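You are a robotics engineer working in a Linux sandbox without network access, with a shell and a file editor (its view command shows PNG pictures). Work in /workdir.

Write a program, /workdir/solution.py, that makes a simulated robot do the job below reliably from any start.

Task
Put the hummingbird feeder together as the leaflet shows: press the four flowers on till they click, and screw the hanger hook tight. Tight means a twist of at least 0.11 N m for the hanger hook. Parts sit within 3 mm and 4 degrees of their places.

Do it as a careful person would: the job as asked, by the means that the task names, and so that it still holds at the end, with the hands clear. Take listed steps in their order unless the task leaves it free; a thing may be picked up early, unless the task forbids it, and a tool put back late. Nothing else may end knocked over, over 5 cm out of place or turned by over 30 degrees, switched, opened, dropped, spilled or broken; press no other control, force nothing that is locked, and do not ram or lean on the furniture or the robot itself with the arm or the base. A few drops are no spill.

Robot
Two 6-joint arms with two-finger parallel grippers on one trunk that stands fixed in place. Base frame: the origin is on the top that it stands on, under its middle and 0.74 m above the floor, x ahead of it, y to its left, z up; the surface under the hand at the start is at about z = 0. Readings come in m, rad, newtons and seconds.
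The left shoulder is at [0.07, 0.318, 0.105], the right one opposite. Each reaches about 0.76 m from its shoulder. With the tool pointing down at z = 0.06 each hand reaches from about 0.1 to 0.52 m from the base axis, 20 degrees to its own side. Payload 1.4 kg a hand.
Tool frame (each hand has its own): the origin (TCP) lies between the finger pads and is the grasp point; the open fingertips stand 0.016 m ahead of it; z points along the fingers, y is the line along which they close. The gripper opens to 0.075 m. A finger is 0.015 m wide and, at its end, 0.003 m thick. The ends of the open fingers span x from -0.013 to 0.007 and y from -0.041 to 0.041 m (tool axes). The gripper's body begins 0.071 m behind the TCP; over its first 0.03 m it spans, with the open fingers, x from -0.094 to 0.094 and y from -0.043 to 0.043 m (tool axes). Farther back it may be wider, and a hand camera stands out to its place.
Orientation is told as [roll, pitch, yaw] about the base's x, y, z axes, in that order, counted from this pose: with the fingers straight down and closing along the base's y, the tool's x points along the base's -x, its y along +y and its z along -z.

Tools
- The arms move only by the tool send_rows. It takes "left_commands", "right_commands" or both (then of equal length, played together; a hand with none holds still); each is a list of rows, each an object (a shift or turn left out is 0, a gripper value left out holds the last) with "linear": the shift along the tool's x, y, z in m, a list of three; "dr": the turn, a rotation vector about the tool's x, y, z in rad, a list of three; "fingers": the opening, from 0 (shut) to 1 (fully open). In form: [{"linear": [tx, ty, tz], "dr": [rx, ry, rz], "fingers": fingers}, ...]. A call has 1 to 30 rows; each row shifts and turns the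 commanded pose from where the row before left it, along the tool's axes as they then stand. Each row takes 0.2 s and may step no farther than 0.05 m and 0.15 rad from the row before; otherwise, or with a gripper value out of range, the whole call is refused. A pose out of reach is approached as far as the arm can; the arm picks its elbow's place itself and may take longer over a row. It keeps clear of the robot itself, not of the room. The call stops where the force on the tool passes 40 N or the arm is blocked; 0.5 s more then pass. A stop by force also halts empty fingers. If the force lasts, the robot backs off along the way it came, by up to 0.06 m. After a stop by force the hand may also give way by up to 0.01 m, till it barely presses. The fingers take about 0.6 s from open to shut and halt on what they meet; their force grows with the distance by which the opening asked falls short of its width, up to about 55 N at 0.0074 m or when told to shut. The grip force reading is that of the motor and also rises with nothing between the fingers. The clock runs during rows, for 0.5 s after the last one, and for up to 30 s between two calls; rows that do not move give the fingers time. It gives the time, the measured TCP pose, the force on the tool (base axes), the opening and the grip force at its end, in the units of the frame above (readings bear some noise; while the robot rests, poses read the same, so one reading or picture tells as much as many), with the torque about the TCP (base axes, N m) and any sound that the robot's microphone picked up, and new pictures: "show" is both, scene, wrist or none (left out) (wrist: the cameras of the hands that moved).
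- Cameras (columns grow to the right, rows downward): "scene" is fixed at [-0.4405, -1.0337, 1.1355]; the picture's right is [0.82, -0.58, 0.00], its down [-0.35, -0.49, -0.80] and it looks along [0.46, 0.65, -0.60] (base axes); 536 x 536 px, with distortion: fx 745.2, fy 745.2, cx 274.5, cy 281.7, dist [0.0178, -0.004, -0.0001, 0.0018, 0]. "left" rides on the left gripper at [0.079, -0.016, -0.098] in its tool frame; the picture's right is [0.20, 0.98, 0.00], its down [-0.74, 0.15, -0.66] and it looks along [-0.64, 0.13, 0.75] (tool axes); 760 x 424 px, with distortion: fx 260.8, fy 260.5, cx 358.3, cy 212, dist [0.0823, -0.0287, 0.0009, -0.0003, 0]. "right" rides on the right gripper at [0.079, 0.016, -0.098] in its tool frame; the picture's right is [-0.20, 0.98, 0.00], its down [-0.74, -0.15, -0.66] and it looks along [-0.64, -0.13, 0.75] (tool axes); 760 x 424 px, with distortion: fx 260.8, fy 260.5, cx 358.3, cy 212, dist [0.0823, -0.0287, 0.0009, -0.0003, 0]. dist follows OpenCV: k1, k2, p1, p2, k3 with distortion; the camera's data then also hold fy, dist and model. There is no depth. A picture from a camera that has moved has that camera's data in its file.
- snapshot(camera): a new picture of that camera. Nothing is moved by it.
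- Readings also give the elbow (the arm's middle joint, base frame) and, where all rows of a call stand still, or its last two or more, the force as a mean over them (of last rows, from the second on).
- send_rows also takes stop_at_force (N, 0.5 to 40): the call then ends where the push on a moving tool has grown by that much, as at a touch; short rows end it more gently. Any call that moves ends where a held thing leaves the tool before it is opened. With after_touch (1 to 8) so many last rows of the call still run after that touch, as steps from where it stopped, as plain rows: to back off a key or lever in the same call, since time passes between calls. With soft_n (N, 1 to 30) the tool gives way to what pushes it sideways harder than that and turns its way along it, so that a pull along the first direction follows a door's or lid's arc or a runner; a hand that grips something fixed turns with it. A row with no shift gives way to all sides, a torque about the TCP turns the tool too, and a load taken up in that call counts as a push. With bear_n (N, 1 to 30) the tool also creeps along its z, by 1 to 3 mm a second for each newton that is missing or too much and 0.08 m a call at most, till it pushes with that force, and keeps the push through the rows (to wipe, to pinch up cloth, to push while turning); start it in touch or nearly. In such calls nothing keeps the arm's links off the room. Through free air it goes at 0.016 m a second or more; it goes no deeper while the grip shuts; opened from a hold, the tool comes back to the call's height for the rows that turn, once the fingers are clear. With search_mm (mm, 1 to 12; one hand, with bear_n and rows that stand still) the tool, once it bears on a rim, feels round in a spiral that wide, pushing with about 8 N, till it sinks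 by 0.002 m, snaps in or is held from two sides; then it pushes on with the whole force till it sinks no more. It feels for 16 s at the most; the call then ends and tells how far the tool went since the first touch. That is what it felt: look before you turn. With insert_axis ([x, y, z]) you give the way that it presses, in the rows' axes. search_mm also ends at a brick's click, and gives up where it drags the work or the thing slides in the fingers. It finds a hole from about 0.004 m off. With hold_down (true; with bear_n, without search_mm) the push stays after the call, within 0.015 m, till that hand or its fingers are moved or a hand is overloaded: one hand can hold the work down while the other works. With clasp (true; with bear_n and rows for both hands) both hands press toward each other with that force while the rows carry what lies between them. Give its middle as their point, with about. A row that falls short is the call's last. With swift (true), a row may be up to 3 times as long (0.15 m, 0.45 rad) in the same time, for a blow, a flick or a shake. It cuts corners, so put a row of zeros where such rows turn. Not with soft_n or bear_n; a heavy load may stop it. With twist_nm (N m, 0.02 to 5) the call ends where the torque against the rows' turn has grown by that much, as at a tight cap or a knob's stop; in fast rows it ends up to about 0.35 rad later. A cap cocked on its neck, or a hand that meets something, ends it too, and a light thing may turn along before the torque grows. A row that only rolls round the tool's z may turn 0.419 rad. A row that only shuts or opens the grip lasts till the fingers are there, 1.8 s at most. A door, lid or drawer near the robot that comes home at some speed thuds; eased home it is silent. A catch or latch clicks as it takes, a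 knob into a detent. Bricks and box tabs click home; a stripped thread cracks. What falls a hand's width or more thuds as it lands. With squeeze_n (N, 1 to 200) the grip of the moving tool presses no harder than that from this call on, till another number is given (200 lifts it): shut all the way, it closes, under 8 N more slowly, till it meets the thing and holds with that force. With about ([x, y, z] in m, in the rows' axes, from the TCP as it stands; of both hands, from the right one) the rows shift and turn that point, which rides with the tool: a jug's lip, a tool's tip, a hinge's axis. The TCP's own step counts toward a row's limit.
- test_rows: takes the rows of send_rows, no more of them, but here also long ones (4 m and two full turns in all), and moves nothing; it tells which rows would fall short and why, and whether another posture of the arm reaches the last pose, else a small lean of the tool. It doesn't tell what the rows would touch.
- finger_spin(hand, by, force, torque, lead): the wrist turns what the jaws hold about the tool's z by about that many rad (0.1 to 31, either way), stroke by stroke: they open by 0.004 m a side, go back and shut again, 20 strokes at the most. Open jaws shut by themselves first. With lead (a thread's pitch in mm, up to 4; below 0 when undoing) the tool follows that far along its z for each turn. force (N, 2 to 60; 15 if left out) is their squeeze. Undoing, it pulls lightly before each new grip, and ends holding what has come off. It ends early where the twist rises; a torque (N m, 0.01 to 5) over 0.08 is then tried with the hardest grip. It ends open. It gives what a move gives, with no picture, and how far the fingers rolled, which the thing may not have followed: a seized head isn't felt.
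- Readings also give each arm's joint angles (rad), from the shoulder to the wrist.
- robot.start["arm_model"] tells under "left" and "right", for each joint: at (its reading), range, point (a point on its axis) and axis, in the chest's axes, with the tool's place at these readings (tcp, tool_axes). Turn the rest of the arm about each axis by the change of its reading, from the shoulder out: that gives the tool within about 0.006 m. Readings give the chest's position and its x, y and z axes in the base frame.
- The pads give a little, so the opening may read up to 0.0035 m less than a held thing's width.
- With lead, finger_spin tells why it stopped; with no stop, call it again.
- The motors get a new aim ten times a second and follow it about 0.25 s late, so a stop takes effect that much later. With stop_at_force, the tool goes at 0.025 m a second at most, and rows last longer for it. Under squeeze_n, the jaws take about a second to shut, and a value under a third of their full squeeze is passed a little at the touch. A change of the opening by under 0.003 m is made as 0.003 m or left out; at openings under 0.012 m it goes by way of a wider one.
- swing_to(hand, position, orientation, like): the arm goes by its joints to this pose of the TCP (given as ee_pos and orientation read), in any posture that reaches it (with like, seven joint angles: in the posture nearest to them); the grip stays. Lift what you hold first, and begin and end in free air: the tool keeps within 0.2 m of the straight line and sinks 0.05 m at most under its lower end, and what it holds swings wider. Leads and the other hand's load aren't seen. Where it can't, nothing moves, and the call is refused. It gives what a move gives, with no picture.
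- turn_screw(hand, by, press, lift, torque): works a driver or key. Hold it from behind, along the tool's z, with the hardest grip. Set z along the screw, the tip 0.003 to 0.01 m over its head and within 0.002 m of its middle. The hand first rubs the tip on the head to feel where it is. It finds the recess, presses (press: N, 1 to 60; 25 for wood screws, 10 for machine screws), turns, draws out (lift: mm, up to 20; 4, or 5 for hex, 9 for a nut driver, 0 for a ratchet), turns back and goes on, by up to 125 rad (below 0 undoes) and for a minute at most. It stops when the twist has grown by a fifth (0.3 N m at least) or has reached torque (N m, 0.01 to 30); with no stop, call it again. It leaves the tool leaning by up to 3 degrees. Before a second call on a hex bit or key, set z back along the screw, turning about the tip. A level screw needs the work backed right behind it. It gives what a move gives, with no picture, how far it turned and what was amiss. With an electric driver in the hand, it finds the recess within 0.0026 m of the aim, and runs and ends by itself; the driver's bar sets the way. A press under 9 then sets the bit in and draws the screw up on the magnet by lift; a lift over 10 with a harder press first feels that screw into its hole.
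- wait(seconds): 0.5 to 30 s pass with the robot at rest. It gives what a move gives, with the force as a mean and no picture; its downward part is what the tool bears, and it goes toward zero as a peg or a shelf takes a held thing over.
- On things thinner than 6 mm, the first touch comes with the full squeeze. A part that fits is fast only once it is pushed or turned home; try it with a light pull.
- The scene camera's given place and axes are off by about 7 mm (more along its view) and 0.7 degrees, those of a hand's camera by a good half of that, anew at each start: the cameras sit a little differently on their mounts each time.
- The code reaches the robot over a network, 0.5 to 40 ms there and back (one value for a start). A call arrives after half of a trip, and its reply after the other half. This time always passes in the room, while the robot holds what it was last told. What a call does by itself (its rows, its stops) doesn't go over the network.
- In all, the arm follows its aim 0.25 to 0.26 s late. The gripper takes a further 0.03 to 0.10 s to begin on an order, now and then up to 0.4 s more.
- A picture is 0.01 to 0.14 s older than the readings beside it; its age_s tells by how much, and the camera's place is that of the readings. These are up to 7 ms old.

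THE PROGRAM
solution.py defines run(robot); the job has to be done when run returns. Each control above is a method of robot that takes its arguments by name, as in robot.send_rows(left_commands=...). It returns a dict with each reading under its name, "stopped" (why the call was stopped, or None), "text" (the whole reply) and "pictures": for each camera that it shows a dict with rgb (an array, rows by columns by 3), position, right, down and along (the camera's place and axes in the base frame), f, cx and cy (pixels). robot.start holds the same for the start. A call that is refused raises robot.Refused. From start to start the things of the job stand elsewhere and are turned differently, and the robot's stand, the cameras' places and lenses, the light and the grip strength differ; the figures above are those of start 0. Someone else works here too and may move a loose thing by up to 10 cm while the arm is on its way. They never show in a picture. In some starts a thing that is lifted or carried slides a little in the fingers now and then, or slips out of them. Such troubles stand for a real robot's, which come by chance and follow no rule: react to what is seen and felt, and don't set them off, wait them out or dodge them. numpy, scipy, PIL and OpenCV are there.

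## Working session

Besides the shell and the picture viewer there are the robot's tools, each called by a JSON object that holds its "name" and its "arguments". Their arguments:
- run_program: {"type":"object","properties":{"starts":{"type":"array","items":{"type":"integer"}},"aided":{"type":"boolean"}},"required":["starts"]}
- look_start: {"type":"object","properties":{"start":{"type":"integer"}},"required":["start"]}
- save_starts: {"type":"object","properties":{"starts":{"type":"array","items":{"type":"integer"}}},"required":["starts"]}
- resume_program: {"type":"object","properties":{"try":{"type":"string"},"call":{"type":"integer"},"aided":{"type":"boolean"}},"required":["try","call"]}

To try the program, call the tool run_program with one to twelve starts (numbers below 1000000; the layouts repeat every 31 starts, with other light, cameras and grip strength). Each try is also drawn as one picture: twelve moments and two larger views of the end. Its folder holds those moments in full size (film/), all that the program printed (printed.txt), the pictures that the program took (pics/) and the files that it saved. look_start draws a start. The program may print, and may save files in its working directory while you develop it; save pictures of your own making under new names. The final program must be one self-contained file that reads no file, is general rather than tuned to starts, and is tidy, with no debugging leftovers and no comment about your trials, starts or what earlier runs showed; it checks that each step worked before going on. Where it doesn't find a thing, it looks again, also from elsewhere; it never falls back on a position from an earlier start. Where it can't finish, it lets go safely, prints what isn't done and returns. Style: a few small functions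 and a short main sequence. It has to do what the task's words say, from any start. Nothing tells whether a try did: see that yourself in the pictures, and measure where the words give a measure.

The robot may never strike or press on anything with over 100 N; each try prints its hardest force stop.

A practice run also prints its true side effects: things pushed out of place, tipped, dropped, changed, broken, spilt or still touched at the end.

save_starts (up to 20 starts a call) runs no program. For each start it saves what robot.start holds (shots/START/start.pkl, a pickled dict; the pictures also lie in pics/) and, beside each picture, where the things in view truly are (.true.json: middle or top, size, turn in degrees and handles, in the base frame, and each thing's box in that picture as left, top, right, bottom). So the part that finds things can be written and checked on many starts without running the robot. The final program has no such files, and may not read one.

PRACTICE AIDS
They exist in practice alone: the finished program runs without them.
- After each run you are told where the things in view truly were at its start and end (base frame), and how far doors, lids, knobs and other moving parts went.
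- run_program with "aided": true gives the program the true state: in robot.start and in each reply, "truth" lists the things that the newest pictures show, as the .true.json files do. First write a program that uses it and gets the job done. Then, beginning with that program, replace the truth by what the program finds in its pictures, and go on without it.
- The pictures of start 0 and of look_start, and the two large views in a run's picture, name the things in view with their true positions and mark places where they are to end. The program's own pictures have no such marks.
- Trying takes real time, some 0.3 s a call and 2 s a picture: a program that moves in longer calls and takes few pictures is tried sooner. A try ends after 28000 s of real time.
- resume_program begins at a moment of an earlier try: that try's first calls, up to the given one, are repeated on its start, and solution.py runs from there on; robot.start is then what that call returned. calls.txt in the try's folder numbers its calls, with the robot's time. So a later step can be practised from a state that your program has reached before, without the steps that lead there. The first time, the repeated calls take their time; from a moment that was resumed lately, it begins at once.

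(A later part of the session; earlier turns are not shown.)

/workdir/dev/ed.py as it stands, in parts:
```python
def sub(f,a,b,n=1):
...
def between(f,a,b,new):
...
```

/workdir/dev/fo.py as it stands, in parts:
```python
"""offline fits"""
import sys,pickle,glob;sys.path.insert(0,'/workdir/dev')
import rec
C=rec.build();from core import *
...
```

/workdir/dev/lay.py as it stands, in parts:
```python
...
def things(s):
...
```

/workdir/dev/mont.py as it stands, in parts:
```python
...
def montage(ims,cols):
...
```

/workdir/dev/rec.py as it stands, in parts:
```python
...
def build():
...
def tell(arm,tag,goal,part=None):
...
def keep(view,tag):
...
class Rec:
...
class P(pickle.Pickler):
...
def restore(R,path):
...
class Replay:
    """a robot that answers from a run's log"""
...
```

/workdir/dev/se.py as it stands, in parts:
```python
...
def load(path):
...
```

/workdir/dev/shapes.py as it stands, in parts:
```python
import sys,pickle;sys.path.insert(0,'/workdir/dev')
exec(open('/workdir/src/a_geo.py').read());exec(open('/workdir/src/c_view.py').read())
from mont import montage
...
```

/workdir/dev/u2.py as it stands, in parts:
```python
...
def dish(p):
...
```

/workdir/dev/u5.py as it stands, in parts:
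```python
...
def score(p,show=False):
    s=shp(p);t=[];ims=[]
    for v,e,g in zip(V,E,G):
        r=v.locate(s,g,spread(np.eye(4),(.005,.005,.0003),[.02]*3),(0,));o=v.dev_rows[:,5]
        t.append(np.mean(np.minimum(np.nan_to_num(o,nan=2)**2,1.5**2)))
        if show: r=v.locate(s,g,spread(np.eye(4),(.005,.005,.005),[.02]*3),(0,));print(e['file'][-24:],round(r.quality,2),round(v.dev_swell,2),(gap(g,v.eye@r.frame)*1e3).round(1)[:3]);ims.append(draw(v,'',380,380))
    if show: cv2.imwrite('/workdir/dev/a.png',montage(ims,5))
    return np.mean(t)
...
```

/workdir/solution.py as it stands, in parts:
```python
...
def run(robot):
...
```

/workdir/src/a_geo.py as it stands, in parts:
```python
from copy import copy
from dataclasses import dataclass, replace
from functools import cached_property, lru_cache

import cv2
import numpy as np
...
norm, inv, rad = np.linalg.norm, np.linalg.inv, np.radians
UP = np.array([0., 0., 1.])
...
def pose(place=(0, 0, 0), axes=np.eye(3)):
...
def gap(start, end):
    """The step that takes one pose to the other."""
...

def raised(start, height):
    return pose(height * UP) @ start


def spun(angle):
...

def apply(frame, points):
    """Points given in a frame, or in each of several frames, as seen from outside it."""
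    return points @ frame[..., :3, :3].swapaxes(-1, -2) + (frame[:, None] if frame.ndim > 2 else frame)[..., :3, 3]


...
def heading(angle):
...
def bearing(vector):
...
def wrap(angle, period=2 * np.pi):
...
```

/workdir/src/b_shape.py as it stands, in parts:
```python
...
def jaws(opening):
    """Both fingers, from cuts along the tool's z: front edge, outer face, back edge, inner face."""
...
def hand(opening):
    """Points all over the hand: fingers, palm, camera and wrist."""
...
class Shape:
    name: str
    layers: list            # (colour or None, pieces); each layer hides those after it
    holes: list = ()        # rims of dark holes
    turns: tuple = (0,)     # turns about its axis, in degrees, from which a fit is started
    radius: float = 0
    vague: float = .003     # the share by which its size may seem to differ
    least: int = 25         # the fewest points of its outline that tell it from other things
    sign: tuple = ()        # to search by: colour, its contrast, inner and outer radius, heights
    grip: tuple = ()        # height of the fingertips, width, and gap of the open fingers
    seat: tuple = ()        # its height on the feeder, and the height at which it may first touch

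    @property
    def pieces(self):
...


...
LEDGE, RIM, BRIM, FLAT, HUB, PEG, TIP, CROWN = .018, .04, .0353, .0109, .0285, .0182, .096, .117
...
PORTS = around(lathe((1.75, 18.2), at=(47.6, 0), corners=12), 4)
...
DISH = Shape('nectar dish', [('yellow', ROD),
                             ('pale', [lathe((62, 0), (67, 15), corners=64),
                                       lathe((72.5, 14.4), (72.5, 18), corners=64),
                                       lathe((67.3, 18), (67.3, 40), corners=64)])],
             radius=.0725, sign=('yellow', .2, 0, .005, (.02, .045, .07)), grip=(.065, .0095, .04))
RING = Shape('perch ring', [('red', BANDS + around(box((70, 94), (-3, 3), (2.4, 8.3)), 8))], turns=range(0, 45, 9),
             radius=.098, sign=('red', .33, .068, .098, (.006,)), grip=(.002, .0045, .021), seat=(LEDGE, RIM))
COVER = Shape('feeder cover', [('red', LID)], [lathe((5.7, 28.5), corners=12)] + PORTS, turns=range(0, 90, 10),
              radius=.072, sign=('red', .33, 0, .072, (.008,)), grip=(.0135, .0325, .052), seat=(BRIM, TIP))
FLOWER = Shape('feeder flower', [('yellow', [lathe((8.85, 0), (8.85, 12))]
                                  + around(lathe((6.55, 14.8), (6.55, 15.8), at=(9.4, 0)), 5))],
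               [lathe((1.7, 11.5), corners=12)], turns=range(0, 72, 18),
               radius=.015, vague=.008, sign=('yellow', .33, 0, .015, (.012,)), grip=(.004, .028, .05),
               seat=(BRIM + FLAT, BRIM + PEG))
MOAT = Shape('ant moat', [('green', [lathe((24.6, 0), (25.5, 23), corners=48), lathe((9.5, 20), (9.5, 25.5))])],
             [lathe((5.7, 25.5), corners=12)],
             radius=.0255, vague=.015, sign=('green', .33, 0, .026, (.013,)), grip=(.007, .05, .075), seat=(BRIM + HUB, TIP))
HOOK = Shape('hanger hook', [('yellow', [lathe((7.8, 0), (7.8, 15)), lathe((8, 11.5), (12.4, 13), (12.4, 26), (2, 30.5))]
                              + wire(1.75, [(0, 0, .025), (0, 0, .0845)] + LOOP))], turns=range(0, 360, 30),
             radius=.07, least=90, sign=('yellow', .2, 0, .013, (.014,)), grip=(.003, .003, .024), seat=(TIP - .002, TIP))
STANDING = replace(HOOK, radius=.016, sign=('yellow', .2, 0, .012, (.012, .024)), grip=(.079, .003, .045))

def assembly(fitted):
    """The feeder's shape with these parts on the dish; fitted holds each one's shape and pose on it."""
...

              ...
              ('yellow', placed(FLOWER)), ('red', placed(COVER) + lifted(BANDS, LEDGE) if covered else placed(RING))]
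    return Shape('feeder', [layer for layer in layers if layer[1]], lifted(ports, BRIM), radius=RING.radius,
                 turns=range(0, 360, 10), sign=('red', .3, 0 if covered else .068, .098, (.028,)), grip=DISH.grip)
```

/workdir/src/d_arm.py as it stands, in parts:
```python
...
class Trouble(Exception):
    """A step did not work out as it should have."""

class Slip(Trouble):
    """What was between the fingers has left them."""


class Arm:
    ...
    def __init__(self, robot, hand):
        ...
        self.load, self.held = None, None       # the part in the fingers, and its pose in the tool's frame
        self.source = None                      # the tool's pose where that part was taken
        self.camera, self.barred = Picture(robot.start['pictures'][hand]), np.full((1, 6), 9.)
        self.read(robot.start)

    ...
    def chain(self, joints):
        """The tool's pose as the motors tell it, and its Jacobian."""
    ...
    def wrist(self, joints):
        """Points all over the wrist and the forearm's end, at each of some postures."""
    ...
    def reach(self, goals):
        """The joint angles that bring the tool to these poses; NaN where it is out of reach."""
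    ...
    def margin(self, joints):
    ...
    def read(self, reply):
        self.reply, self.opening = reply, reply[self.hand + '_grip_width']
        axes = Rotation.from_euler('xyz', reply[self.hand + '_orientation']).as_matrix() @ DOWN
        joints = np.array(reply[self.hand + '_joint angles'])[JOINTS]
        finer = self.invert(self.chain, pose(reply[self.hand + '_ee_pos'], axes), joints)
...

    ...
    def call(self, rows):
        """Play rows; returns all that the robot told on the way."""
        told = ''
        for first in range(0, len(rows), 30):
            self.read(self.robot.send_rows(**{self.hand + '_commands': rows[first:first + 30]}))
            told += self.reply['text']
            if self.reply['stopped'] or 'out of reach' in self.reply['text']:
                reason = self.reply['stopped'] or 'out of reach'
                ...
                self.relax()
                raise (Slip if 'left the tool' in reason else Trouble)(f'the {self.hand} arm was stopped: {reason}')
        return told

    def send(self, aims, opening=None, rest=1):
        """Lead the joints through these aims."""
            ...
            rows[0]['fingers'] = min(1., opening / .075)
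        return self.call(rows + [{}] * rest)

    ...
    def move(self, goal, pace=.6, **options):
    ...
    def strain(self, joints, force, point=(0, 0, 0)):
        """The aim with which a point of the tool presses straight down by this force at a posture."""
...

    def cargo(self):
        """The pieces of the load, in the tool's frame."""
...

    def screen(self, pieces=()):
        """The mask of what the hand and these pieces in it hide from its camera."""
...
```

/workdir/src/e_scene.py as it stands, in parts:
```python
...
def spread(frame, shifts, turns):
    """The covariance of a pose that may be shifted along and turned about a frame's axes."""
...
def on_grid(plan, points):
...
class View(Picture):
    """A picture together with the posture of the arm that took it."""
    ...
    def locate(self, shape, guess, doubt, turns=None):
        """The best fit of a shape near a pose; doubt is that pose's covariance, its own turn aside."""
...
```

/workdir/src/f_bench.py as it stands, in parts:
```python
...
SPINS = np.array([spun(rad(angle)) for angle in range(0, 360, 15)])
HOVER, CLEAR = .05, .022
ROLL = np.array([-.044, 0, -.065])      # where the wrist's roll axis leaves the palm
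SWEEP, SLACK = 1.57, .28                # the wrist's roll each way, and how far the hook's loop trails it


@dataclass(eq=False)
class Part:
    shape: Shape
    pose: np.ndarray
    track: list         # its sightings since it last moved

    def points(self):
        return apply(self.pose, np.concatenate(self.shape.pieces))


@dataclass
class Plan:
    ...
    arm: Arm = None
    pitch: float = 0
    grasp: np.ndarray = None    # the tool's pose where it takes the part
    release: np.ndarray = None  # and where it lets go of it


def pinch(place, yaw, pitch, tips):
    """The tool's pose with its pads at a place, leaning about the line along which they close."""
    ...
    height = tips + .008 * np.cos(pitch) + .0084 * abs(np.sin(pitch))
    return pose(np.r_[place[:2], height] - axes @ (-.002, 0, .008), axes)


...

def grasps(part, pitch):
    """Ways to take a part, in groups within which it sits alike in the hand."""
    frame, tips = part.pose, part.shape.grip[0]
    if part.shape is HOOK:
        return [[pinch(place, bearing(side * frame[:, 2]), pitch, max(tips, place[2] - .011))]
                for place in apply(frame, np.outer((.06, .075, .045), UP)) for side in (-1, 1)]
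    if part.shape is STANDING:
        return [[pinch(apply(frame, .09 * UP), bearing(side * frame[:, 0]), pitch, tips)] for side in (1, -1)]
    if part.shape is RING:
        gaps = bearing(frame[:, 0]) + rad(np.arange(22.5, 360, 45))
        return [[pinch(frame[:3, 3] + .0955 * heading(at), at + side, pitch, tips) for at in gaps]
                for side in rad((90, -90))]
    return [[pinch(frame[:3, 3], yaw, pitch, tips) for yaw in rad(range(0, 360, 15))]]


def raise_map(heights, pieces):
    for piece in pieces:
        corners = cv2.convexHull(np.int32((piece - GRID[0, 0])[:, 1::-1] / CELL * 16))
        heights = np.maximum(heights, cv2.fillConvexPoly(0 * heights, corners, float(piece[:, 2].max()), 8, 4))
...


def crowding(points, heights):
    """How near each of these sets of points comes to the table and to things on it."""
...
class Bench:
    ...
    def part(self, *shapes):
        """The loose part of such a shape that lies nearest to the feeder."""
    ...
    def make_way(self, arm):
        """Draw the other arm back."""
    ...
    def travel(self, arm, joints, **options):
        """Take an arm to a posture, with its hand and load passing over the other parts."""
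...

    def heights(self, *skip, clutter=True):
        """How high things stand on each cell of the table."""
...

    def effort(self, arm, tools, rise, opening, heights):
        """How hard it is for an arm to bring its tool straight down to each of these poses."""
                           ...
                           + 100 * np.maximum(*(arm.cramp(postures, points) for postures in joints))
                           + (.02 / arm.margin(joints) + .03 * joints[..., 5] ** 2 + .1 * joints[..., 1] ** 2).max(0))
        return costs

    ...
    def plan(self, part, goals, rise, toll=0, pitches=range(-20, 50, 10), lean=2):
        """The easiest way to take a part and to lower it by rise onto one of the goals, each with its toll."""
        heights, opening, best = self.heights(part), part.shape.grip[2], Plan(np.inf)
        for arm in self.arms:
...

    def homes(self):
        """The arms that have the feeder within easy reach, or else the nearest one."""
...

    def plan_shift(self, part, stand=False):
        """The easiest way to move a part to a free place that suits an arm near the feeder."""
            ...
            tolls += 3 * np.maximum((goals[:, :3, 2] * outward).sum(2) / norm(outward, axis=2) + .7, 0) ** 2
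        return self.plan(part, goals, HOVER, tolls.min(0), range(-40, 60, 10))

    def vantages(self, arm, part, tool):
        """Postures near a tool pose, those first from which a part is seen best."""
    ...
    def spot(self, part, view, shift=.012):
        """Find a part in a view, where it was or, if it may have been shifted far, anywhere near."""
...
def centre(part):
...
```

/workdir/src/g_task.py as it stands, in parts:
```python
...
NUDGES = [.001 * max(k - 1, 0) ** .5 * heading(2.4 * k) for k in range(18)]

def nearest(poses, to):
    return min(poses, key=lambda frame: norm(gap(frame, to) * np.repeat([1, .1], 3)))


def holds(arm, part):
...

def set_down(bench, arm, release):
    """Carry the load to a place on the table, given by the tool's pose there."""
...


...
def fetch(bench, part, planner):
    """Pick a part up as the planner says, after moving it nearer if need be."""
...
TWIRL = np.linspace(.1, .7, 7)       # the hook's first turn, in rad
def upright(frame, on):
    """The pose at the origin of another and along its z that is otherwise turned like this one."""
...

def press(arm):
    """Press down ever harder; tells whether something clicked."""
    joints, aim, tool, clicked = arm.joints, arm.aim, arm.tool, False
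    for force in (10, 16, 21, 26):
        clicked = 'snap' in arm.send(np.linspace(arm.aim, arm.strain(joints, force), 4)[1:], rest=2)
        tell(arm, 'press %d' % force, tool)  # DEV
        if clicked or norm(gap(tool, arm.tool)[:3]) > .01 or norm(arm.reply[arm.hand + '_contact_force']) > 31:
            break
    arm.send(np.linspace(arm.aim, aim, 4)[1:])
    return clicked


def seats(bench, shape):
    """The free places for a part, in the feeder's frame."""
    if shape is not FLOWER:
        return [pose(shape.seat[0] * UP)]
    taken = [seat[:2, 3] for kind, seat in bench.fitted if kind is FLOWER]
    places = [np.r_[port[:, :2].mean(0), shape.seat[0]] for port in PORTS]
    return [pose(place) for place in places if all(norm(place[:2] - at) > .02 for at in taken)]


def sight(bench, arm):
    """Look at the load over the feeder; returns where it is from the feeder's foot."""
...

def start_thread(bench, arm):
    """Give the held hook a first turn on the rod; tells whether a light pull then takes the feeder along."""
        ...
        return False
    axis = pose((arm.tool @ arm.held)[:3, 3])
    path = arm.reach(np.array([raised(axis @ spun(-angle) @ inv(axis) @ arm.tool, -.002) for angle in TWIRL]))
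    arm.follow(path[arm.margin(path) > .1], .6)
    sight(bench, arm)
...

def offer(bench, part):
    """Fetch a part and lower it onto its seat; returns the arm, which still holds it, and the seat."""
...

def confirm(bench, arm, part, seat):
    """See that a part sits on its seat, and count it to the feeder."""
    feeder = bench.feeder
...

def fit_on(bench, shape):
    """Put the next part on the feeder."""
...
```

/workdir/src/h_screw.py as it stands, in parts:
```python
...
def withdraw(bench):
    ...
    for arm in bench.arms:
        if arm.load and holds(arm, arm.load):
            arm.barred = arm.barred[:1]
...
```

```bash
cd /workdir && cp -r src /tmp/src_029 && cat > /tmp/e1.py <<'E'
import sys;sys.path.insert(0,'/workdir/dev')
from ed import sub,between
sub('a_geo.py',"from copy import copy\n","from contextlib import suppress\nfrom copy import copy\n")
sub('a_geo.py',"from functools import cached_property, lru_cache\n","from functools import cached_property, lru_cache\nfrom itertools import chain\n")
sub('a_geo.py','''def raised(start''','''def apart(one, other):
    """How much two poses differ, with a turn counted at a lever of 0.1 m."""
    return norm(gap(one, other) * np.repeat([1, .1], 3))


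def raised(start''')
# shapes
sub('b_shape.py','''@dataclass(eq=False)
class Shape:''','''@dataclass
class Grip:
    tips: float         # the height of the fingertips
    width: float
    gape: float         # the gap of the open fingers
    toll: float = 0


@dataclass(eq=False)
class Shape:''')
sub('b_shape.py',"    grip: tuple = ()        # height of the fingertips, width, and gap of the open fingers\n","    grip: Grip = None\n")
sub('b_shape.py',"grip=(","grip=Grip(",9)
between('b_shape.py','def assembly','    rod = [','''def ports(fitted):
    """The rims of the cover's ports that have no flower yet; fitted holds each part's shape and pose on the dish."""
    rims = [apply(seat, port) for shape, seat in fitted if shape is COVER for port in PORTS]
    flowers = [seat[:2, 3] for shape, seat in fitted if shape is FLOWER]
    return [rim for rim in rims if all(norm(rim[0, :2] - at) > .02 for at in flowers)]


def assembly(fitted):
    """The feeder's shape with these parts on the dish."""
    def placed(kind):
        return [apply(seat, piece) for shape, seat in fitted if shape is kind for piece in shape.pieces]

    covered = bool(placed(COVER))
    floor = max([0] + [piece[:, 2].max() for piece in placed(COVER) + placed(MOAT)])
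''')
between('b_shape.py',"    return Shape('feeder', [layer",None,'''    return Shape('feeder', [layer for layer in layers if layer[1]], ports(fitted), sorted(range(-40, 50, 10), key=abs),
                 radius=RING.radius, sign=('red', .3, 0 if covered else .068, .098, (.028,)), grip=DISH.grip)


''')
# arm
sub('d_arm.py','''class Slip(Trouble):''','''class Stop(Trouble):
    """An arm was stopped on its way."""


class Slip(Trouble):''')
sub('d_arm.py',"        self.source = None                      # the tool's pose where that part was taken\n",
"        self.hold, self.source = None, None     # the grip on that part, and the tool's pose where it was taken\n        self.clicks = 0\n")
sub('d_arm.py',"        self.reply, self.opening = reply, reply[self.hand + '_grip_width']\n","        self.reply, self.opening = reply, reply[self.hand + '_grip_width']\n        self.clicks += 'snap' in reply.get('text', '')\n")
sub('d_arm.py','''        """Play rows; returns all that the robot told on the way."""
        told = ''
''','')
sub('d_arm.py',"            told += self.reply['text']\n","")
sub('d_arm.py',"else Trouble)(f'the {self.hand} arm was stopped: {reason}')\n        return told\n","else Stop)(f'the {self.hand} arm was stopped: {reason}')\n")
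sub('d_arm.py',"        return self.call(rows + [{}] * rest)","        self.call(rows + [{}] * rest)")
sub('d_arm.py','''    def cargo(self):''','''    def holds(self):
        return abs(self.opening - self.hold.width) < min(.005, .7 * self.hold.width)

    def cargo(self):''')
# bench
sub('f_bench.py','''SWEEP, SLACK =''','''HOOK_GRASPS = [(HOOK.grip, along, .011, [0]) for along in (.06, .075, .045)] + [     # grip, place, depth, skews
    (Grip(.003, .0245, .045, .3), .019, .008, [0]), (Grip(.003, .003, .055, 1.5), .058, .011, [0, -22, 22, -44, 44])]
SWEEP, SLACK =''')
sub('f_bench.py',"    track: list         # its sightings since it last moved\n","    track: list         # its sightings since it last moved\n    failed: tuple = ()  # the grips with which it did not come along\n")
sub('f_bench.py',"    pitch: float = 0\n","    grip: Grip = None\n    pitch: float = 0\n")
between('f_bench.py','def grasps(','def raise_map','''def grasps(part, pitch):
    """Ways to take a part: grips, each with poses of the tool that leave the part sitting alike in the hand."""
    frame, grip = part.pose, part.shape.grip
    if part.shape is HOOK:
        return [(grip, [pinch(place, bearing(side * frame[:, 2]) + skew, pitch, max(grip.tips, place[2] - depth))
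                        for skew in rad(skews)])
                for grip, along, depth, skews in HOOK_GRASPS for place in [apply(frame, along * UP)] for side in (-1, 1)]
    if part.shape is STANDING:
        groups = [[(apply(frame, .09 * UP), bearing(side * frame[:, 0]))] for side in (1, -1)]
    elif part.shape is RING:
        gaps = bearing(frame[:, 0]) + rad(np.arange(22.5, 360, 45))
        groups = [[(frame[:3, 3] + .0955 * heading(at), at + side) for at in gaps] for side in rad((90, -90))]
    else:
        groups = [[(frame[:3, 3], yaw) for yaw in rad(range(0, 360, 15))]]
    return [(grip, [pinch(place, yaw, pitch, grip.tips) for place, yaw in group]) for group in groups]


''')
sub('f_bench.py',"                           + (.02 / arm.margin(joints) + .03 * joints[..., 5] ** 2 + .1 * joints[..., 1] ** 2).max(0))",
"                           + (.02 / arm.margin(joints) + .03 * joints[..., 5] ** 2 + .1 * joints[..., 1] ** 2\n                              + (.45 / joints[..., 2]) ** 4).max(0))")
between('f_bench.py',"        heights, opening, best = ","    def homes",'''        heights, best = self.heights(part), Plan(np.inf)
        for pitch in sorted(rad(pitches), key=abs):
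            for grip, tools in grasps(part, pitch):
                tools, shutting = np.array(tools), np.linspace(grip.width, grip.gape, 4)
                fingers = np.concatenate([piece for opening in shutting for piece in jaws(opening)[:4]])
                least = 3 * crowding(apply(tools, fingers), heights) + lean * pitch ** 2
                least += grip.toll + part.failed.count(grip)
                for arm in self.arms if least.min() + np.min(toll) < best.cost else ():
                    costs = least + self.effort(arm, tools, HOVER, grip.gape, heights)
                    grasp, cost = tools[costs.argmin()], costs.min()
                    if cost + np.min(toll) < best.cost:
                        releases = goals @ inv(part.pose) @ tools[0]
                        costs = cost + toll + self.effort(arm, releases, rise, grip.gape, heights)
                        if costs.min() < best.cost:
                            best = Plan(costs.min(), arm, grip, pitch, grasp, releases[costs.argmin()])
        return best

''')
sub('f_bench.py',"range(-40, 60, 10))","range(-60, 70, 10))")
# task
between('g_task.py','def nearest','def set_down','''def inspect(arm, view):
    """Find the load in a view from the hand, and hide it from further fits; returns how well it matches."""
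    shape, tool = arm.load.shape, arm.tool
    doubt = spread(tool, (.003, .002, .0015), (.03, .06, .03))
    seen = view.locate(shape, tool @ arm.held, doubt, None if shape in (FLOWER, HOOK) else (0,))
    print('   held', round(seen.share, 2), (1000 * gap(arm.held, arm.mount @ seen.frame)).round(1))  # DEV
    keep(view, 'held%.0f' % (100 * seen.share))  # DEV
    if seen.share > .4:
        arm.held = arm.mount @ seen.frame
    view.hidden = arm.screen(arm.cargo())
    return seen.share


def glance(arm):
    """A view from the hand, in which a load is checked."""
    view = View(arm)
    if arm.load:
        if not arm.holds():
            raise Slip(f'the {arm.load.shape.name} slipped')
        inspect(arm, view)
    return view


def outlooks(bench, arm, part, tool):
    """Views of a part from several vantages near a tool pose."""
    for joints in filter(arm.allows, bench.vantages(arm, part, tool)):
        bench.travel(arm, joints, opening=None if arm.load else .075)
        yield glance(arm)


def look(bench, arm, part, tool):
    """Find a part from near a tool pose; the hook together with the ring, on which it may lie."""
    for view in outlooks(bench, arm, part, tool):
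        for other in bench.parts:
            if part.shape is HOOK and other.shape is RING:
                bench.spot(other, view)
        if bench.spot(part, view):
            return view
    raise Trouble(f'the {part.shape.name} is not where it was')


def lower(arm, tool, beyond=.004, step=.01):
    """Lower the tool step by step onto a pose and a little beyond; returns by how much it misses it."""
    drift, start = np.zeros(3), gap(tool, arm.tool)[2]
    for height in np.linspace(start, -beyond, 2 + int(max(start + beyond, 0) / step))[1:]:
        bias = arm.bias
        with suppress(Stop):
            arm.move(pose(height * UP - drift) @ tool, .3)
        miss = gap(raised(tool, height), arm.tool)[:3]
        tell(arm, 'down %.0f' % (1000 * height), raised(tool, height))  # DEV
        if miss[2] > .002:
            arm.bias = bias
        if miss[2] > .0055:
            break
        drift += miss * [.4, .4, 0]
    return miss + height * UP


def seize(arm, part, grasp, grip):
    """Shut the fingers on a part and lift it; tells whether it came along."""
    arm.hold = grip
    arm.move(raised(grasp, .04), opening=grip.gape)
    if lower(arm, grasp, 0, .017)[2] < .004 or lower(arm, grasp, .003)[2] < .011:
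        with suppress(Stop):
            arm.grip(0)
    tell(arm, 'shut', grasp, part)  # DEV
    if arm.holds():
        tool, skew = arm.tool, wrap(bearing(arm.tool[:, 1]) + rad(90) - bearing(part.pose[:, 2]), np.pi)
        place = turned(part.pose, skew, apply(tool, PADS)) if part.shape is HOOK else part.pose
        arm.load, arm.held, arm.source, part.track = part, inv(tool) @ place, tool, []
        arm.move(raised(grasp, .02), .4)
        if inspect(arm, View(arm)) < .3:
            lower(arm, tool, 0)
            arm.load = None
    if not arm.load:
        arm.grip(grip.gape)
        part.failed += (grip,)
    arm.move(raised(grasp, HOVER))
    return arm.load is part


def take(bench, part, planner):
    """Pick a part up as the planner says, after a close look at it; returns the plan."""
    for leeway in np.linspace(.01, .04, 8):
        plan = planner()
        if plan.arm is None:
            raise Trouble(f'the {part.shape.name} is out of reach')
        arm = plan.arm
        print(' take', part.shape.name, arm.hand, 'cost %.2f pitch %.0f' % (plan.cost, np.degrees(plan.pitch)), arm.reach(plan.grasp).round(2), plan.grip.gape)  # DEV
        bench.make_way(arm)
        if all(map(arm.allows, arm.reach(np.array([plan.grasp, plan.release])))):
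            look(bench, arm, part, raised(plan.grasp, HOVER))
            tools = [tool for grip, tools in grasps(part, plan.pitch) if grip is plan.grip for tool in tools]
            grasp = min(tools, key=lambda tool: apart(tool, plan.grasp))
            if apart(grasp, plan.grasp) < leeway and seize(arm, part, grasp, plan.grip):
                return plan
    raise Trouble(f'there is no way to take the {part.shape.name}')


def let_go(arm, rise):
    part, arm.load = arm.load, None
    with suppress(Stop):
        arm.grip(max(arm.hold.gape, part.shape.grip.gape))
    part.pose = arm.tool @ arm.held
    arm.move(raised(arm.tool, rise))


''')
sub('a_geo.py','''def apply(frame''','''def turned(start, angle, about):
    """The pose turned about the upright through a place."""
    return pose(about) @ spun(angle) @ pose(-about) @ start


def apply(frame''')
sub('f_bench.py',"ROLL = np.array","PADS = np.array([-.002, 0, .008])       # where the fingers pinch\nROLL = np.array")
sub('f_bench.py',"axes @ (-.002, 0, .008)","axes @ PADS")
between('g_task.py','def press','def sight','''def press(arm):
    """Press down ever harder, till something clicks."""
    joints, aim, tool, clicks = arm.joints, arm.aim, arm.tool, arm.clicks
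    with suppress(Stop):
        for force in (10, 16, 21, 26):
            arm.send(np.linspace(arm.aim, arm.strain(joints, force), 4)[1:], rest=2)
            tell(arm, 'press %d' % force, tool)  # DEV
            if arm.clicks > clicks or norm(gap(tool, arm.tool)[:3]) > .01 or norm(arm.reply[arm.hand + '_contact_force']) > 31:
                break
        arm.send(np.linspace(arm.aim, aim, 4)[1:])


def seats(bench, shape):
    """The free places for a part, in the feeder's frame."""
    places = [rim.mean(0)[:2] for rim in ports(bench.fitted)] if shape is FLOWER else [(0, 0)]
    return [pose((*place, shape.seat[0])) for place in places]


''')
sub('g_task.py','''    axis = pose((arm.tool @ arm.held)[:3, 3])
    path = arm.reach(np.array([raised(axis @ spun(-angle) @ inv(axis) @ arm.tool, -.002) for angle in TWIRL]))
''','''    axis = (arm.tool @ arm.held)[:3, 3]
    path = arm.reach(np.array([raised(turned(arm.tool, -angle, axis), -.002) for angle in TWIRL]))
''')
between('g_task.py','def offer','def fit_on','''def goes_on(bench, arm, tool, leeway):
    """Lower the load onto its seat; tells whether it is on, and by how much the tool misses its pose."""
    clicks, miss = arm.clicks, lower(arm, tool)
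    if arm.load.shape is STANDING:
        return start_thread(bench, arm), miss
    if arm.load.shape is FLOWER:
        if miss[2] < leeway:
            press(arm)
        return arm.clicks > clicks, miss
    return miss[2] < .0055, miss


def offer(bench, part):
    """Fetch a part and put it on its seat; returns the arm, which still holds it, and the seat."""
    def planner():
        goals = np.concatenate([feeder.pose @ seat @ SPINS for seat in seats(bench, part.shape)])
        return bench.plan(part, goals, TIP + CLEAR - floor, lean=4)

    def goal(height):
        return upright(plan.release @ arm.held, feeder.pose @ raised(seat, height - floor)) @ inv(arm.held)

    feeder, (floor, entry) = bench.feeder, part.shape.seat
    plan = fetch(bench, part, planner)
    arm = plan.arm
    seat = min(seats(bench, part.shape), key=lambda seat: norm((feeder.pose @ seat - plan.release @ arm.held)[:3, 3]))
    for nudges, leeway in zip(np.reshape(NUDGES, (3, -1, 3)), (.004, .0055, .007)):
        look(bench, arm, feeder, goal(TIP + CLEAR))
        arm.move(goal(TIP + CLEAR))
        drift = np.zeros(3)
        for nudge in nudges:
            arm.move(pose(nudge - drift) @ goal(entry + .014), .4)
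            sight(bench, arm)
            done, miss = goes_on(bench, arm, pose(nudge - drift) @ goal(floor), leeway)
            if done:
                return arm, seat
            drift += (miss - drift) * [.5, .5, 0]
            arm.move(raised(arm.tool, .008), .4)
        arm.move(goal(TIP + CLEAR), .4)
    raise Trouble(f'the {part.shape.name} does not go on')


def confirm(bench, arm, part, seat):
    """See that a part sits on its seat, from several sides if need be; returns the view that shows it."""
    feeder, doubt = bench.feeder, spread(np.eye(4), (.002, .002, .003), [.03] * 3)
    feeder.track = []
    arm.grip(.075)
    for view in chain([View(arm)], outlooks(bench, arm, feeder, arm.tool)):
        if part.shape not in (RING, COVER):
            bench.spot(feeder, view, .008)
        seen = view.locate(part.shape, upright(part.pose, feeder.pose @ seat), doubt, (0,))
        keep(view, 'placed')  # DEV
        place = seen.pose()
        print('   placed', part.shape.name, round(seen.share, 2), (1000 * (place - feeder.pose @ seat)[:3, 3]).round(1), 'tilt', np.degrees(place[:2, 2]).round(1))  # DEV
        if seen.share > .4 and norm(gap(feeder.pose @ seat, place)[:3]) < .008 and norm(place[:2, 2]) < rad(6):
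            part.pose = place
            return view
    raise Trouble(f'the {part.shape.name} does not sit right')


''')
sub('g_task.py',"    confirm(bench, arm, part, seat)\n","    view = confirm(bench, arm, part, seat)\n    bench.join(part, seat)\n    bench.spot(bench.feeder, view, .004)\n    tell(arm, 'done', arm.tool, part)  # DEV\n")
sub('f_bench.py','''    def heights(self''','''    def join(self, part, seat):
        """Count a part to the feeder, whose frame is squared to the base anew."""
        feeder, turn = self.feeder, spun(bearing(self.feeder.pose[:, 0]))
        self.fitted = [(shape, turn @ at) for shape, at in self.fitted]
        self.fitted.append((part.shape, pose(apply(turn, seat[:3, 3])) @ spun(bearing(part.pose[:, 0]))))
        self.parts.remove(part)
        feeder.shape = assembly(self.fitted)
        feeder.pose = pose((part if part.shape in (RING, COVER) else feeder).pose[:3, 3] * [1, 1, 0])

    def heights(self''')
sub('h_screw.py',"if arm.load and holds(arm, arm.load):","if arm.load and arm.holds():")
E
python /tmp/e1.py && grep -n "grip\[" src/*.py; grep -n "holds(" src/*.py; cat dev/fo.py; python -c "
import sys;sys.path.insert(0,'dev');import rec;C=rec.build();print(C.HOOK.grip)"
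```

```text
src/d_arm.py:249:    def holds(self):
src/g_task.py:23:        if not arm.holds():
src/g_task.py:72:    if arm.holds():
src/h_screw.py:85:        if arm.load and arm.holds():
"""offline fits"""
import sys,pickle,glob;sys.path.insert(0,'/workdir/dev')
import rec
C=rec.build();from core import *
from mont import montage
class FV(View):
    eye=None
    def __init__(s,e):
        Picture.__init__(s,rec.load_pic(e['file']));s.eye=e['eye'];s.arm=s.joints=s.lead=None
        s.hidden=np.unpackbits(e['hidden'])[:424*760].reshape(424,760).astype(np.float32)
def fits(*runs): return [e for r in runs for f in sorted(glob.glob(f'/workdir/runs/{r}/fits.pkl')) for e in pickle.load(open(f,'rb'))]
def draw(c,tag='',W=620,H=420):
    if not len(c.dev_rows): return np.zeros((9,9,3),np.uint8)
    R=c.dev_rows;uv=R[:,6:8];b=np.array([*np.maximum(uv.min(0)-12,0),*(uv.max(0)+12)]).astype(int)
    im=c.data['rgb'][b[1]:b[3],b[0]:b[2],::-1];k=min(W/im.shape[1],H/im.shape[0]);im=cv2.resize(im,None,fx=k,fy=k,interpolation=cv2.INTER_CUBIC)
    for q,o in zip(uv,R[:,5]): cv2.circle(im,tuple(np.round((q-b[:2])*k+(k-1)/2).astype(int)),1,(0,255,0) if abs(o)<1 else (255,0,0),-1)
    cv2.putText(im,tag,(3,14),0,.5,(255,255,255));return im
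Grip(tips=0.003, width=0.003, gape=0.024, toll=0)
```

```bash
cd /workdir && cat > dev/pl.py <<'E'
"""offline plans for the hook at first checkpoints"""
import sys,glob,time,os;sys.path.insert(0,'/workdir/dev')
import rec
C=rec.build();from core import *
def ck(run,name='ck_p0.pkl'):
    R=rec.Rec(rec.Replay(run));B,=rec.restore(R,run+'/'+name)
    for a in B.arms: a.clicks=0
    return B
def show(p,h):
    if not p.arm: return 'none'
    along=apply(inv(h.pose),apply(p.grasp,PADS))[2]
    return f"{p.arm.hand[0]} c{p.cost:.2f} p{np.degrees(p.pitch):.0f} g{p.grip.gape*1e3:.0f} s{along*1e3:.0f} z{apply(p.grasp,PADS)[2]*1e3:.0f} skew{np.degrees(wrap(bearing(p.grasp[:,1])+rad(90)-bearing(h.pose[:,2]),np.pi)):.0f} el{p.arm.reach(p.grasp)[2]:.2f}"
def one(run):
    B=ck(run);H=[p for p in B.parts if p.shape is HOOK]
    if not H: return run+' no hook'
    h=H[0];t=time.process_time();a=B.plan_shift(h);t1=time.process_time();b=B.plan_shift(h,True);t2=time.process_time()
    return f"{os.path.basename(run)} r{min(norm(centre(h)[:2]-a.base[:2]) for a in B.arms):.2f} shift {show(a,h)} ({t1-t:.1f}s) | stand {show(b,h)} ({t2-t1:.1f}s)"
if __name__=='__main__':
    import multiprocessing as mp
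    with mp.Pool(2) as P:
        for l in P.imap(one,[r for a in sys.argv[1:] for r in sorted(glob.glob(f'/workdir/runs/{a}')) if os.path.exists(r+'/ck_p0.pkl')]): print(l,flush=True)
E
python dev/pl.py '029_*' '026_*' '024_*' 2>&1 | tail -32
```

```text
029_start13 r0.24 shift l c0.72 p0 g24 s75 z11 skew0 el2.02 (2.1s) | stand none (1.2s)
029_start14 r0.31 shift l c0.52 p0 g24 s60 z11 skew0 el2.04 (2.5s) | stand l c1.84 p33 g55 s57 z14 skew-44 el2.12 (1.1s)
029_start15 r0.27 shift l c2.56 p-20 g45 s19 z16 skew0 el1.90 (3.0s) | stand l c4.28 p33 g55 s58 z14 skew44 el2.06 (1.4s)
029_start16 r0.52 shift l c2.54 p20 g24 s74 z13 skew0 el1.11 (1.1s) | stand l c0.42 p33 g24 s74 z14 skew0 el1.52 (0.8s)
029_start18 r0.30 shift l c1.14 p10 g24 s60 z12 skew0 el2.00 (2.5s) | stand l c4.41 p33 g55 s58 z14 skew44 el2.07 (1.6s)
029_start19 r0.34 shift l c2.47 p0 g24 s74 z11 skew0 el1.53 (3.2s) | stand none (1.2s)
029_start20 r0.29 shift l c10.85 p40 g55 s57 z15 skew-44 el2.05 (22.2s) | stand l c4.96 p33 g55 s57 z14 skew-44 el2.06 (1.4s)
029_start21 r0.50 shift l c1.41 p20 g24 s44 z13 skew0 el1.07 (1.7s) | stand l c103.53 p33 g24 s74 z14 skew0 el1.24 (2.2s)
029_start23 r0.60 shift l c8.27 p40 g24 s60 z15 skew0 el0.94 (1.5s) | stand l c11.29 p33 g24 s74 z14 skew0 el0.75 (0.6s)
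029_start25 r0.34 shift l c1.43 p-10 g24 s75 z14 skew0 el1.96 (2.6s) | stand l c7.35 p33 g55 s58 z16 skew-44 el1.92 (1.5s)
029_start26 r0.32 shift l c3.22 p-20 g24 s60 z13 skew0 el1.89 (7.6s) | stand l c3.12 p33 g24 s60 z14 skew0 el1.89 (1.1s)
029_start27 r0.26 shift l c3.81 p-20 g45 s19 z15 skew0 el2.04 (8.8s) | stand l c4.15 p33 g55 s58 z14 skew44 el2.27 (1.4s)
026_start1 r0.17 shift l c1.31 p0 g24 s45 z11 skew0 el2.37 (1.6s) | stand l c0.63 p33 g24 s60 z14 skew0 el2.63 (1.0s)
026_start10 r0.46 shift l c1.69 p10 g24 s45 z12 skew0 el1.12 (1.0s) | stand l c2.69 p33 g55 s58 z14 skew-22 el1.62 (1.1s)
026_start11 r0.48 shift l c1.97 p20 g24 s75 z13 skew0 el1.11 (2.2s) | stand none (1.1s)
026_start17 r0.23 shift r c0.81 p0 g24 s75 z11 skew0 el2.29 (2.9s) | stand l c0.52 p33 g24 s60 z14 skew0 el1.63 (1.2s)
026_start2 r0.22 shift l c1.81 p-20 g45 s19 z15 skew0 el2.10 (4.0s) | stand l c1.48 p33 g24 s45 z14 skew0 el2.34 (0.6s)
026_start3 r0.52 shift l c3.35 p20 g24 s74 z13 skew0 el0.72 (2.4s) | stand none (1.2s)
026_start4 r0.18 shift l c2.33 p0 g24 s60 z11 skew0 el2.34 (2.5s) | stand l c2.19 p33 g55 s57 z14 skew-44 el2.51 (2.2s)
026_start5 r0.45 shift l c1.04 p10 g24 s75 z12 skew0 el1.27 (2.1s) | stand l c0.63 p33 g24 s60 z14 skew0 el1.51 (0.3s)
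026_start6 r0.38 shift l c1.76 p20 g24 s60 z13 skew0 el1.84 (1.3s) | stand l c0.85 p33 g24 s60 z14 skew0 el2.07 (0.3s)
026_start7 r0.41 shift l c4.53 p20 g24 s75 z13 skew0 el1.59 (7.1s) | stand none (1.2s)
026_start8 r0.33 shift l c1.23 p0 g24 s75 z11 skew0 el1.89 (1.3s) | stand l c2.95 p33 g24 s45 z14 skew0 el1.75 (1.5s)
/workdir/runs/026_start9 no hook
024_start0 r0.39 shift l c2.61 p-10 g24 s75 z12 skew-0 el1.70 (2.7s) | stand l c5.76 p33 g55 s58 z14 skew-44 el1.75 (1.2s)
024_start1 r0.17 shift l c1.30 p0 g24 s45 z11 skew0 el2.38 (5.1s) | stand l c0.56 p33 g24 s60 z14 skew0 el2.64 (0.8s)
024_start12 r0.66 shift l c24.13 p50 g55 s58 z16 skew-44 el0.92 (1.6s) | stand none (0.1s)
024_start17 r0.23 shift r c0.78 p0 g24 s60 z11 skew0 el2.27 (1.1s) | stand r c0.37 p33 g24 s60 z14 skew0 el2.36 (1.0s)
024_start22 r0.50 shift l c1.80 p20 g24 s74 z13 skew0 el0.97 (3.0s) | stand none (1.2s)
024_start30 r0.53 shift l c0.93 p30 g24 s60 z14 skew0 el1.19 (1.8s) | stand l c0.36 p33 g24 s60 z14 skew0 el1.28 (0.6s)
024_start5 r0.44 shift l c1.01 p10 g24 s75 z12 skew0 el1.28 (2.3s) | stand l c0.55 p33 g24 s60 z14 skew0 el1.53 (0.6s)
024_start7 r0.41 shift l c3.17 p0 g24 s75 z11 skew0 el1.05 (2.8s) | stand none (1.2s)
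```

```bash
cd /workdir && cat > dev/hm.py <<'E'
import sys;sys.path.insert(0,'/workdir/dev')
from pl import *
from mont import montage
from lay import things
def hm(run,name='ck_p0.pkl'):
    B=ck('/workdir/runs/'+run,name);H=B.heights();im=cv2.applyColorMap(np.uint8(np.sqrt(np.clip(H/.28,0,1))*255),cv2.COLORMAP_VIRIDIS)
    im[~B.table]=im[~B.table]*.7;k=2;im=cv2.resize(im,None,fx=k,fy=k,interpolation=cv2.INTER_NEAREST)
    P=lambda c:tuple(int(v) for v in ((np.array(c[:2])-GRID[0,0,:2])/CELL*k)[::-1])
    for t in things(int(run.split('start')[1])%31):
        if not any(n in t['name'] for n in('feeder','nectar','perch','moat')):
            a=rad(t['yaw']);s=t['size'];box=cv2.boxPoints((P(t['centre']),(s[1]/CELL*k,s[0]/CELL*k),-t['yaw']));cv2.polylines(im,[np.int32(box)],True,(0,0,255),1)
    im=np.ascontiguousarray(im[::-1,::-1][:470,60:-60]);cv2.putText(im,run,(5,460),0,.6,(255,255,255));return im
if __name__=='__main__': cv2.imwrite('/workdir/dev/a.png',montage([hm(r) for r in sys.argv[1:]],2))
E
python dev/hm.py 029_start20 024_start12 029_start23 029_start27; python - <<'E'
import sys;sys.path.insert(0,'/workdir/dev')
import os;os.chdir('/workdir')
from lay import things
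for s in (12,24):
    print(s,[(t['name'],t['centre'],t['size'],t['yaw']) for t in things(s) if t['centre'][0]>.55])
E
```

```text
12 [('ant moat', [0.594, 0.426, 0.013], [0.051, 0.051, 0.026], 94.0), ('hanger hook', [0.723, 0.411, 0.012], [0.031, 0.025, 0.117], -30.0), ('hook block', [0.659, 0.368, 0.01], [0.056, 0.056, 0.02], -129.0), ('feeder leaflet', [0.621, 0.044, 0.133], [0.42, 0.193, 0.265], -139.0), ('blue pot', [0.691, 0.599, 0.037], [0.052, 0.052, 0.074], -135.0), ('purple pot', [0.752, 0.537, 0.037], [0.052, 0.052, 0.074], -135.0)]
24 [('perch ring', [0.565, -0.049, 0.006], [0.196, 0.196, 0.011], -176.0), ('ant moat', [0.675, 0.158, 0.013], [0.051, 0.051, 0.026], 139.0), ('hanger hook', [0.762, -0.139, 0.012], [0.031, 0.025, 0.117], -169.0), ('feeder leaflet', [0.589, -0.238, 0.146], [0.42, 0.193, 0.265], -168.0)]
```

View /workdir/dev/a.png

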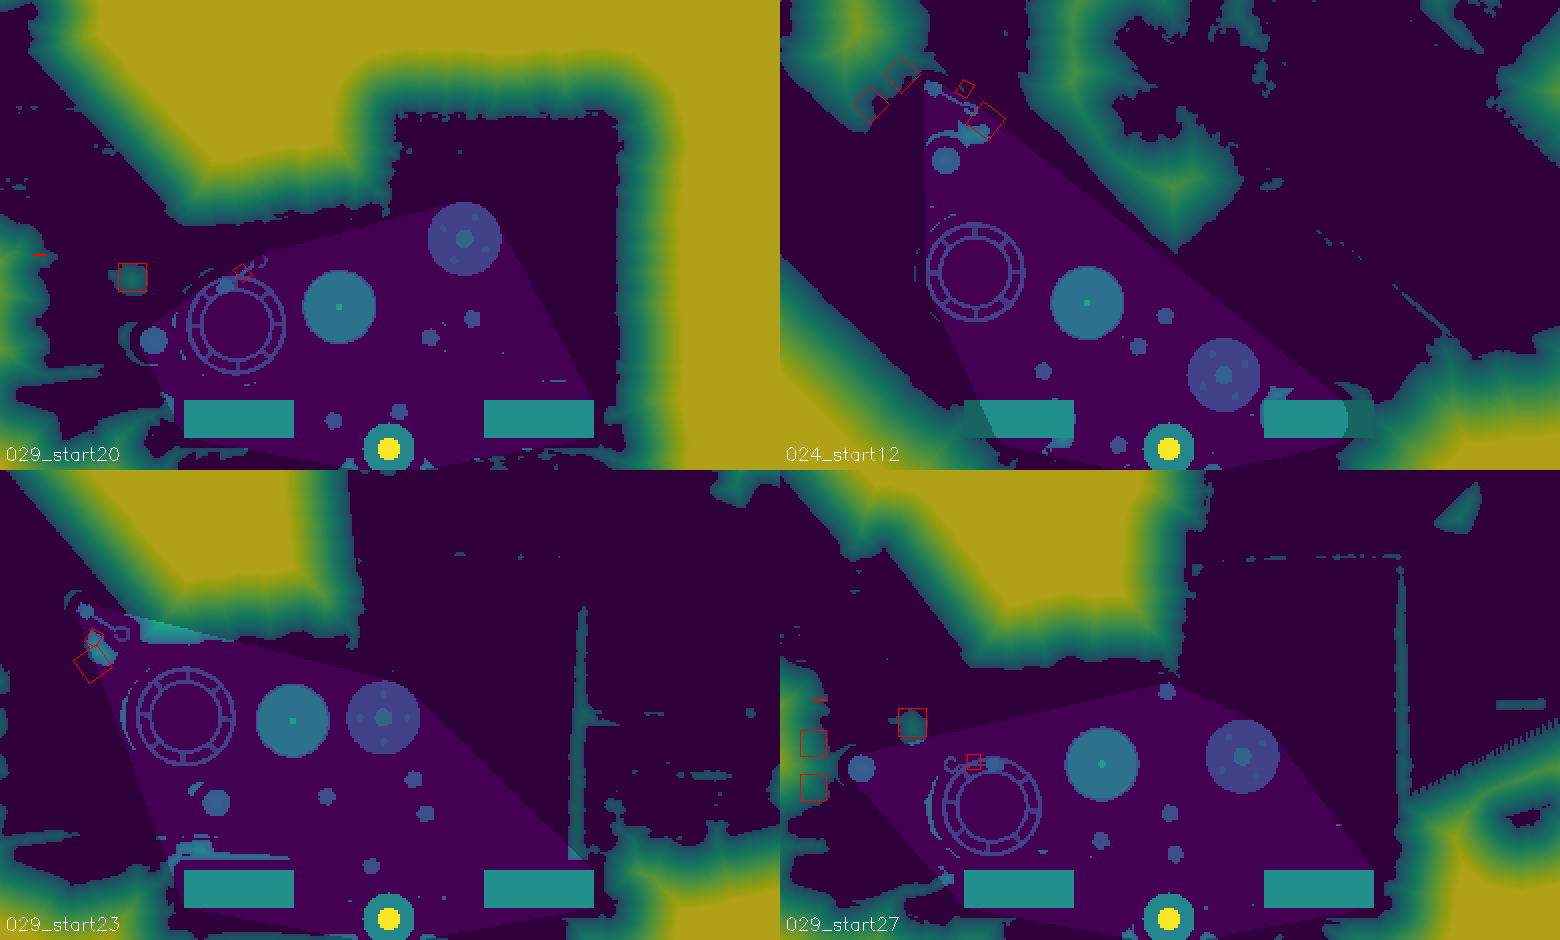

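```bash
cd /workdir && cat > /tmp/q.py <<'E'
import sys;sys.path.insert(0,'/workdir/dev')
from pl import *
B=ck('/workdir/runs/'+sys.argv[1]);h=B.part(HOOK);H=B.heights(h);arm=B.arms[0]
print(h.pose.round(3),arm.base)
for pitch in rad(eval(sys.argv[2])):
    for grip,tools in grasps(h,pitch):
      for t in tools:
        T=t[None];j=arm.reach(np.array([T,raised(T,HOVER)]))
        if np.isnan(j).any(): continue
        fingers=np.concatenate([p for o in np.linspace(grip.width,grip.gape,4) for p in jaws(o)[:4]])
        pts=apply(T,hand(grip.gape));over=np.nan_to_num(on_grid(H,pts)-pts[...,2],nan=-9)[0];k=over.argmax()
        print(int(np.degrees(pitch)),grip.gape,j[0,0].round(2),'fing %.2f hand %.2f wrist %.2f all %.2f'%(3*crowding(apply(T,fingers),H)[0],crowding(pts,H)[0],crowding(arm.wrist(j[0]),H)[0],B.effort(arm,T,HOVER,grip.gape,H)[0]),pts[0,k].round(3),over[k].round(3))
E
python /tmp/q.py 029_start20 "[0,20]"; python /tmp/q.py 024_start12 "[40,50,60]"
```

```text
[[ 0.658  0.48   0.58   0.317]
 [ 0.568  0.189 -0.801  0.341]
 [-0.494  0.857 -0.148  0.015]
 [ 0.     0.     0.     1.   ]] [0.0601 0.3    0.    ]
0 0.024 [ 0.11  0.28  1.94  0.92  1.56 -0.84] fing 1.91 hand 0.64 wrist 0.00 all 0.71 [0.344 0.283 0.003] 0.007
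0 0.024 [ 0.14  0.32  1.89  0.93  1.56 -0.8 ] fing 1.50 hand 0.51 wrist 0.00 all 0.58 [0.343 0.279 0.003] 0.005
0 0.024 [ 0.08  0.25  1.99  0.91  1.56 -0.87] fing 1.91 hand 0.51 wrist 0.00 all 0.58 [0.328 0.305 0.003] 0.005
0 0.045 [-0.26  0.03  2.22  0.88  1.55  1.94] fing 1.82 hand 0.34 wrist 0.00 all 0.62 [0.314 0.306 0.004] 0.002
0 0.045 [ 0.01  0.19  2.05  0.9   1.56 -0.94] fing 1.82 hand 0.24 wrist 0.00 all 0.32 [0.341 0.346 0.004] -0.004
0 0.055 [-0.14  0.15  2.1   0.89  1.55  1.67] fing 1.91 hand 0.19 wrist 0.00 all 0.32 [0.323 0.291 0.003] -0.0
0 0.055 [-0.14  0.21  2.03  0.9   1.55  1.29] fing 1.91 hand 0.39 wrist 0.00 all 0.49 [0.319 0.29  0.003] 0.003
0 0.055 [ 0.11  0.28  1.95  0.92  1.56 -0.84] fing 1.91 hand 0.19 wrist 0.00 all 0.26 [0.368 0.317 0.003] -0.003
0 0.055 [ 0.13  0.23  2.01  0.9   1.56 -1.2 ] fing 1.91 hand 0.62 wrist 0.00 all 0.72 [0.319 0.295 0.003] 0.007
0 0.055 [ 0.07  0.31  1.9   0.93  1.56 -0.5 ] fing 1.91 hand 0.65 wrist 0.00 all 0.72 [0.338 0.269 0.003] 0.007
0 0.055 [ 0.15  0.17  2.07  0.89  1.56 -1.57] fing 1.91 hand 0.57 wrist 0.00 all 0.69 [0.322 0.307 0.003] 0.006
0 0.055 [ 0.02  0.33  1.88  0.93  1.56 -0.16] fing 1.91 hand 0.64 wrist 0.00 all 0.70 [0.337 0.269 0.003] 0.007
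20 0.024 [-0.05  0.08  2.16  0.7   1.27 -0.97] fing 1.91 hand 0.44 wrist 0.00 all 0.50 [0.339 0.29  0.003] 0.004
20 0.024 [-0.01  0.11  2.13  0.69  1.28 -0.93] fing 0.56 hand 0.19 wrist 0.00 all 0.25 [0.347 0.278 0.003] -0.002
20 0.024 [-0.1   0.06  2.18  0.71  1.26 -1.02] fing 1.91 hand 0.24 wrist 0.00 all 0.31 [0.33  0.302 0.003] 0.001
20 0.045 [-0.18  0.02  2.22  0.75  1.25 -1.11] fing 1.82 hand 0.24 wrist 0.00 all 0.31 [0.343 0.343 0.004] -0.004
20 0.055 [0.07 0.22 1.99 1.04 1.88 1.9 ] fing 1.91 hand 0.18 wrist 0.00 all 0.42 [0.322 0.293 0.007] -0.002
20 0.055 [0.07 0.16 2.07 0.89 1.9  1.49] fing 1.88 hand 0.62 wrist 0.00 all 0.74 [0.32  0.293 0.003] 0.007
20 0.055 [-0.06  0.08  2.16  0.7   1.27 -0.98] fing 1.91 hand 0.18 wrist 0.00 all 0.25 [0.37  0.315 0.003] -0.003
20 0.055 [-0.07  0.14  2.09  0.84  1.22 -1.39] fing 1.88 hand 0.62 wrist 0.00 all 0.72 [0.32  0.292 0.003] 0.007
20 0.055 [-0.04  0.04  2.21  0.6   1.37 -0.57] fing 1.91 hand 0.28 wrist 0.00 all 0.32 [0.341 0.268 0.007] 0.002
20 0.055 [-0.07  0.2   2.01  0.99  1.22 -1.8 ] fing 1.91 hand 0.57 wrist 0.00 all 0.75 [0.321 0.304 0.003] 0.007
20 0.055 [-0.01  0.01  2.24  0.54  1.5  -0.18] fing 1.91 hand 0.58 wrist 0.00 all 0.61 [0.34  0.268 0.003] 0.007
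[[ 0.519  0.704 -0.485  0.729]
 [-0.338 -0.352 -0.873  0.486]
 [-0.785  0.617  0.055  0.012]
 [ 0.     0.     0.     1.   ]] [0.06 0.3  0.  ]
50 0.055 [-0.11  1.14  0.7   0.47  1.96  0.4 ] fing 5.19 hand 8.81 wrist 0.00 all 10.53 [0.72  0.412 0.005] 0.02
50 0.055 [-0.18  1.03  0.92  0.28  1.62  0.09] fing 2.81 hand 8.99 wrist 0.00 all 9.24 [ 0.556  0.431 -0.006] 0.02
59 0.055 [-0.09  1.    1.08  0.05  2.04  0.34] fing 5.42 hand 34.03 wrist 0.00 all 34.19 [ 0.62   0.321 -0.03 ] 0.03
59 0.055 [-0.18  0.93  1.25 -0.12  1.63  0.07] fing 2.75 hand 35.91 wrist 0.00 all 36.03 [ 0.562  0.432 -0.03 ] 0.053
```

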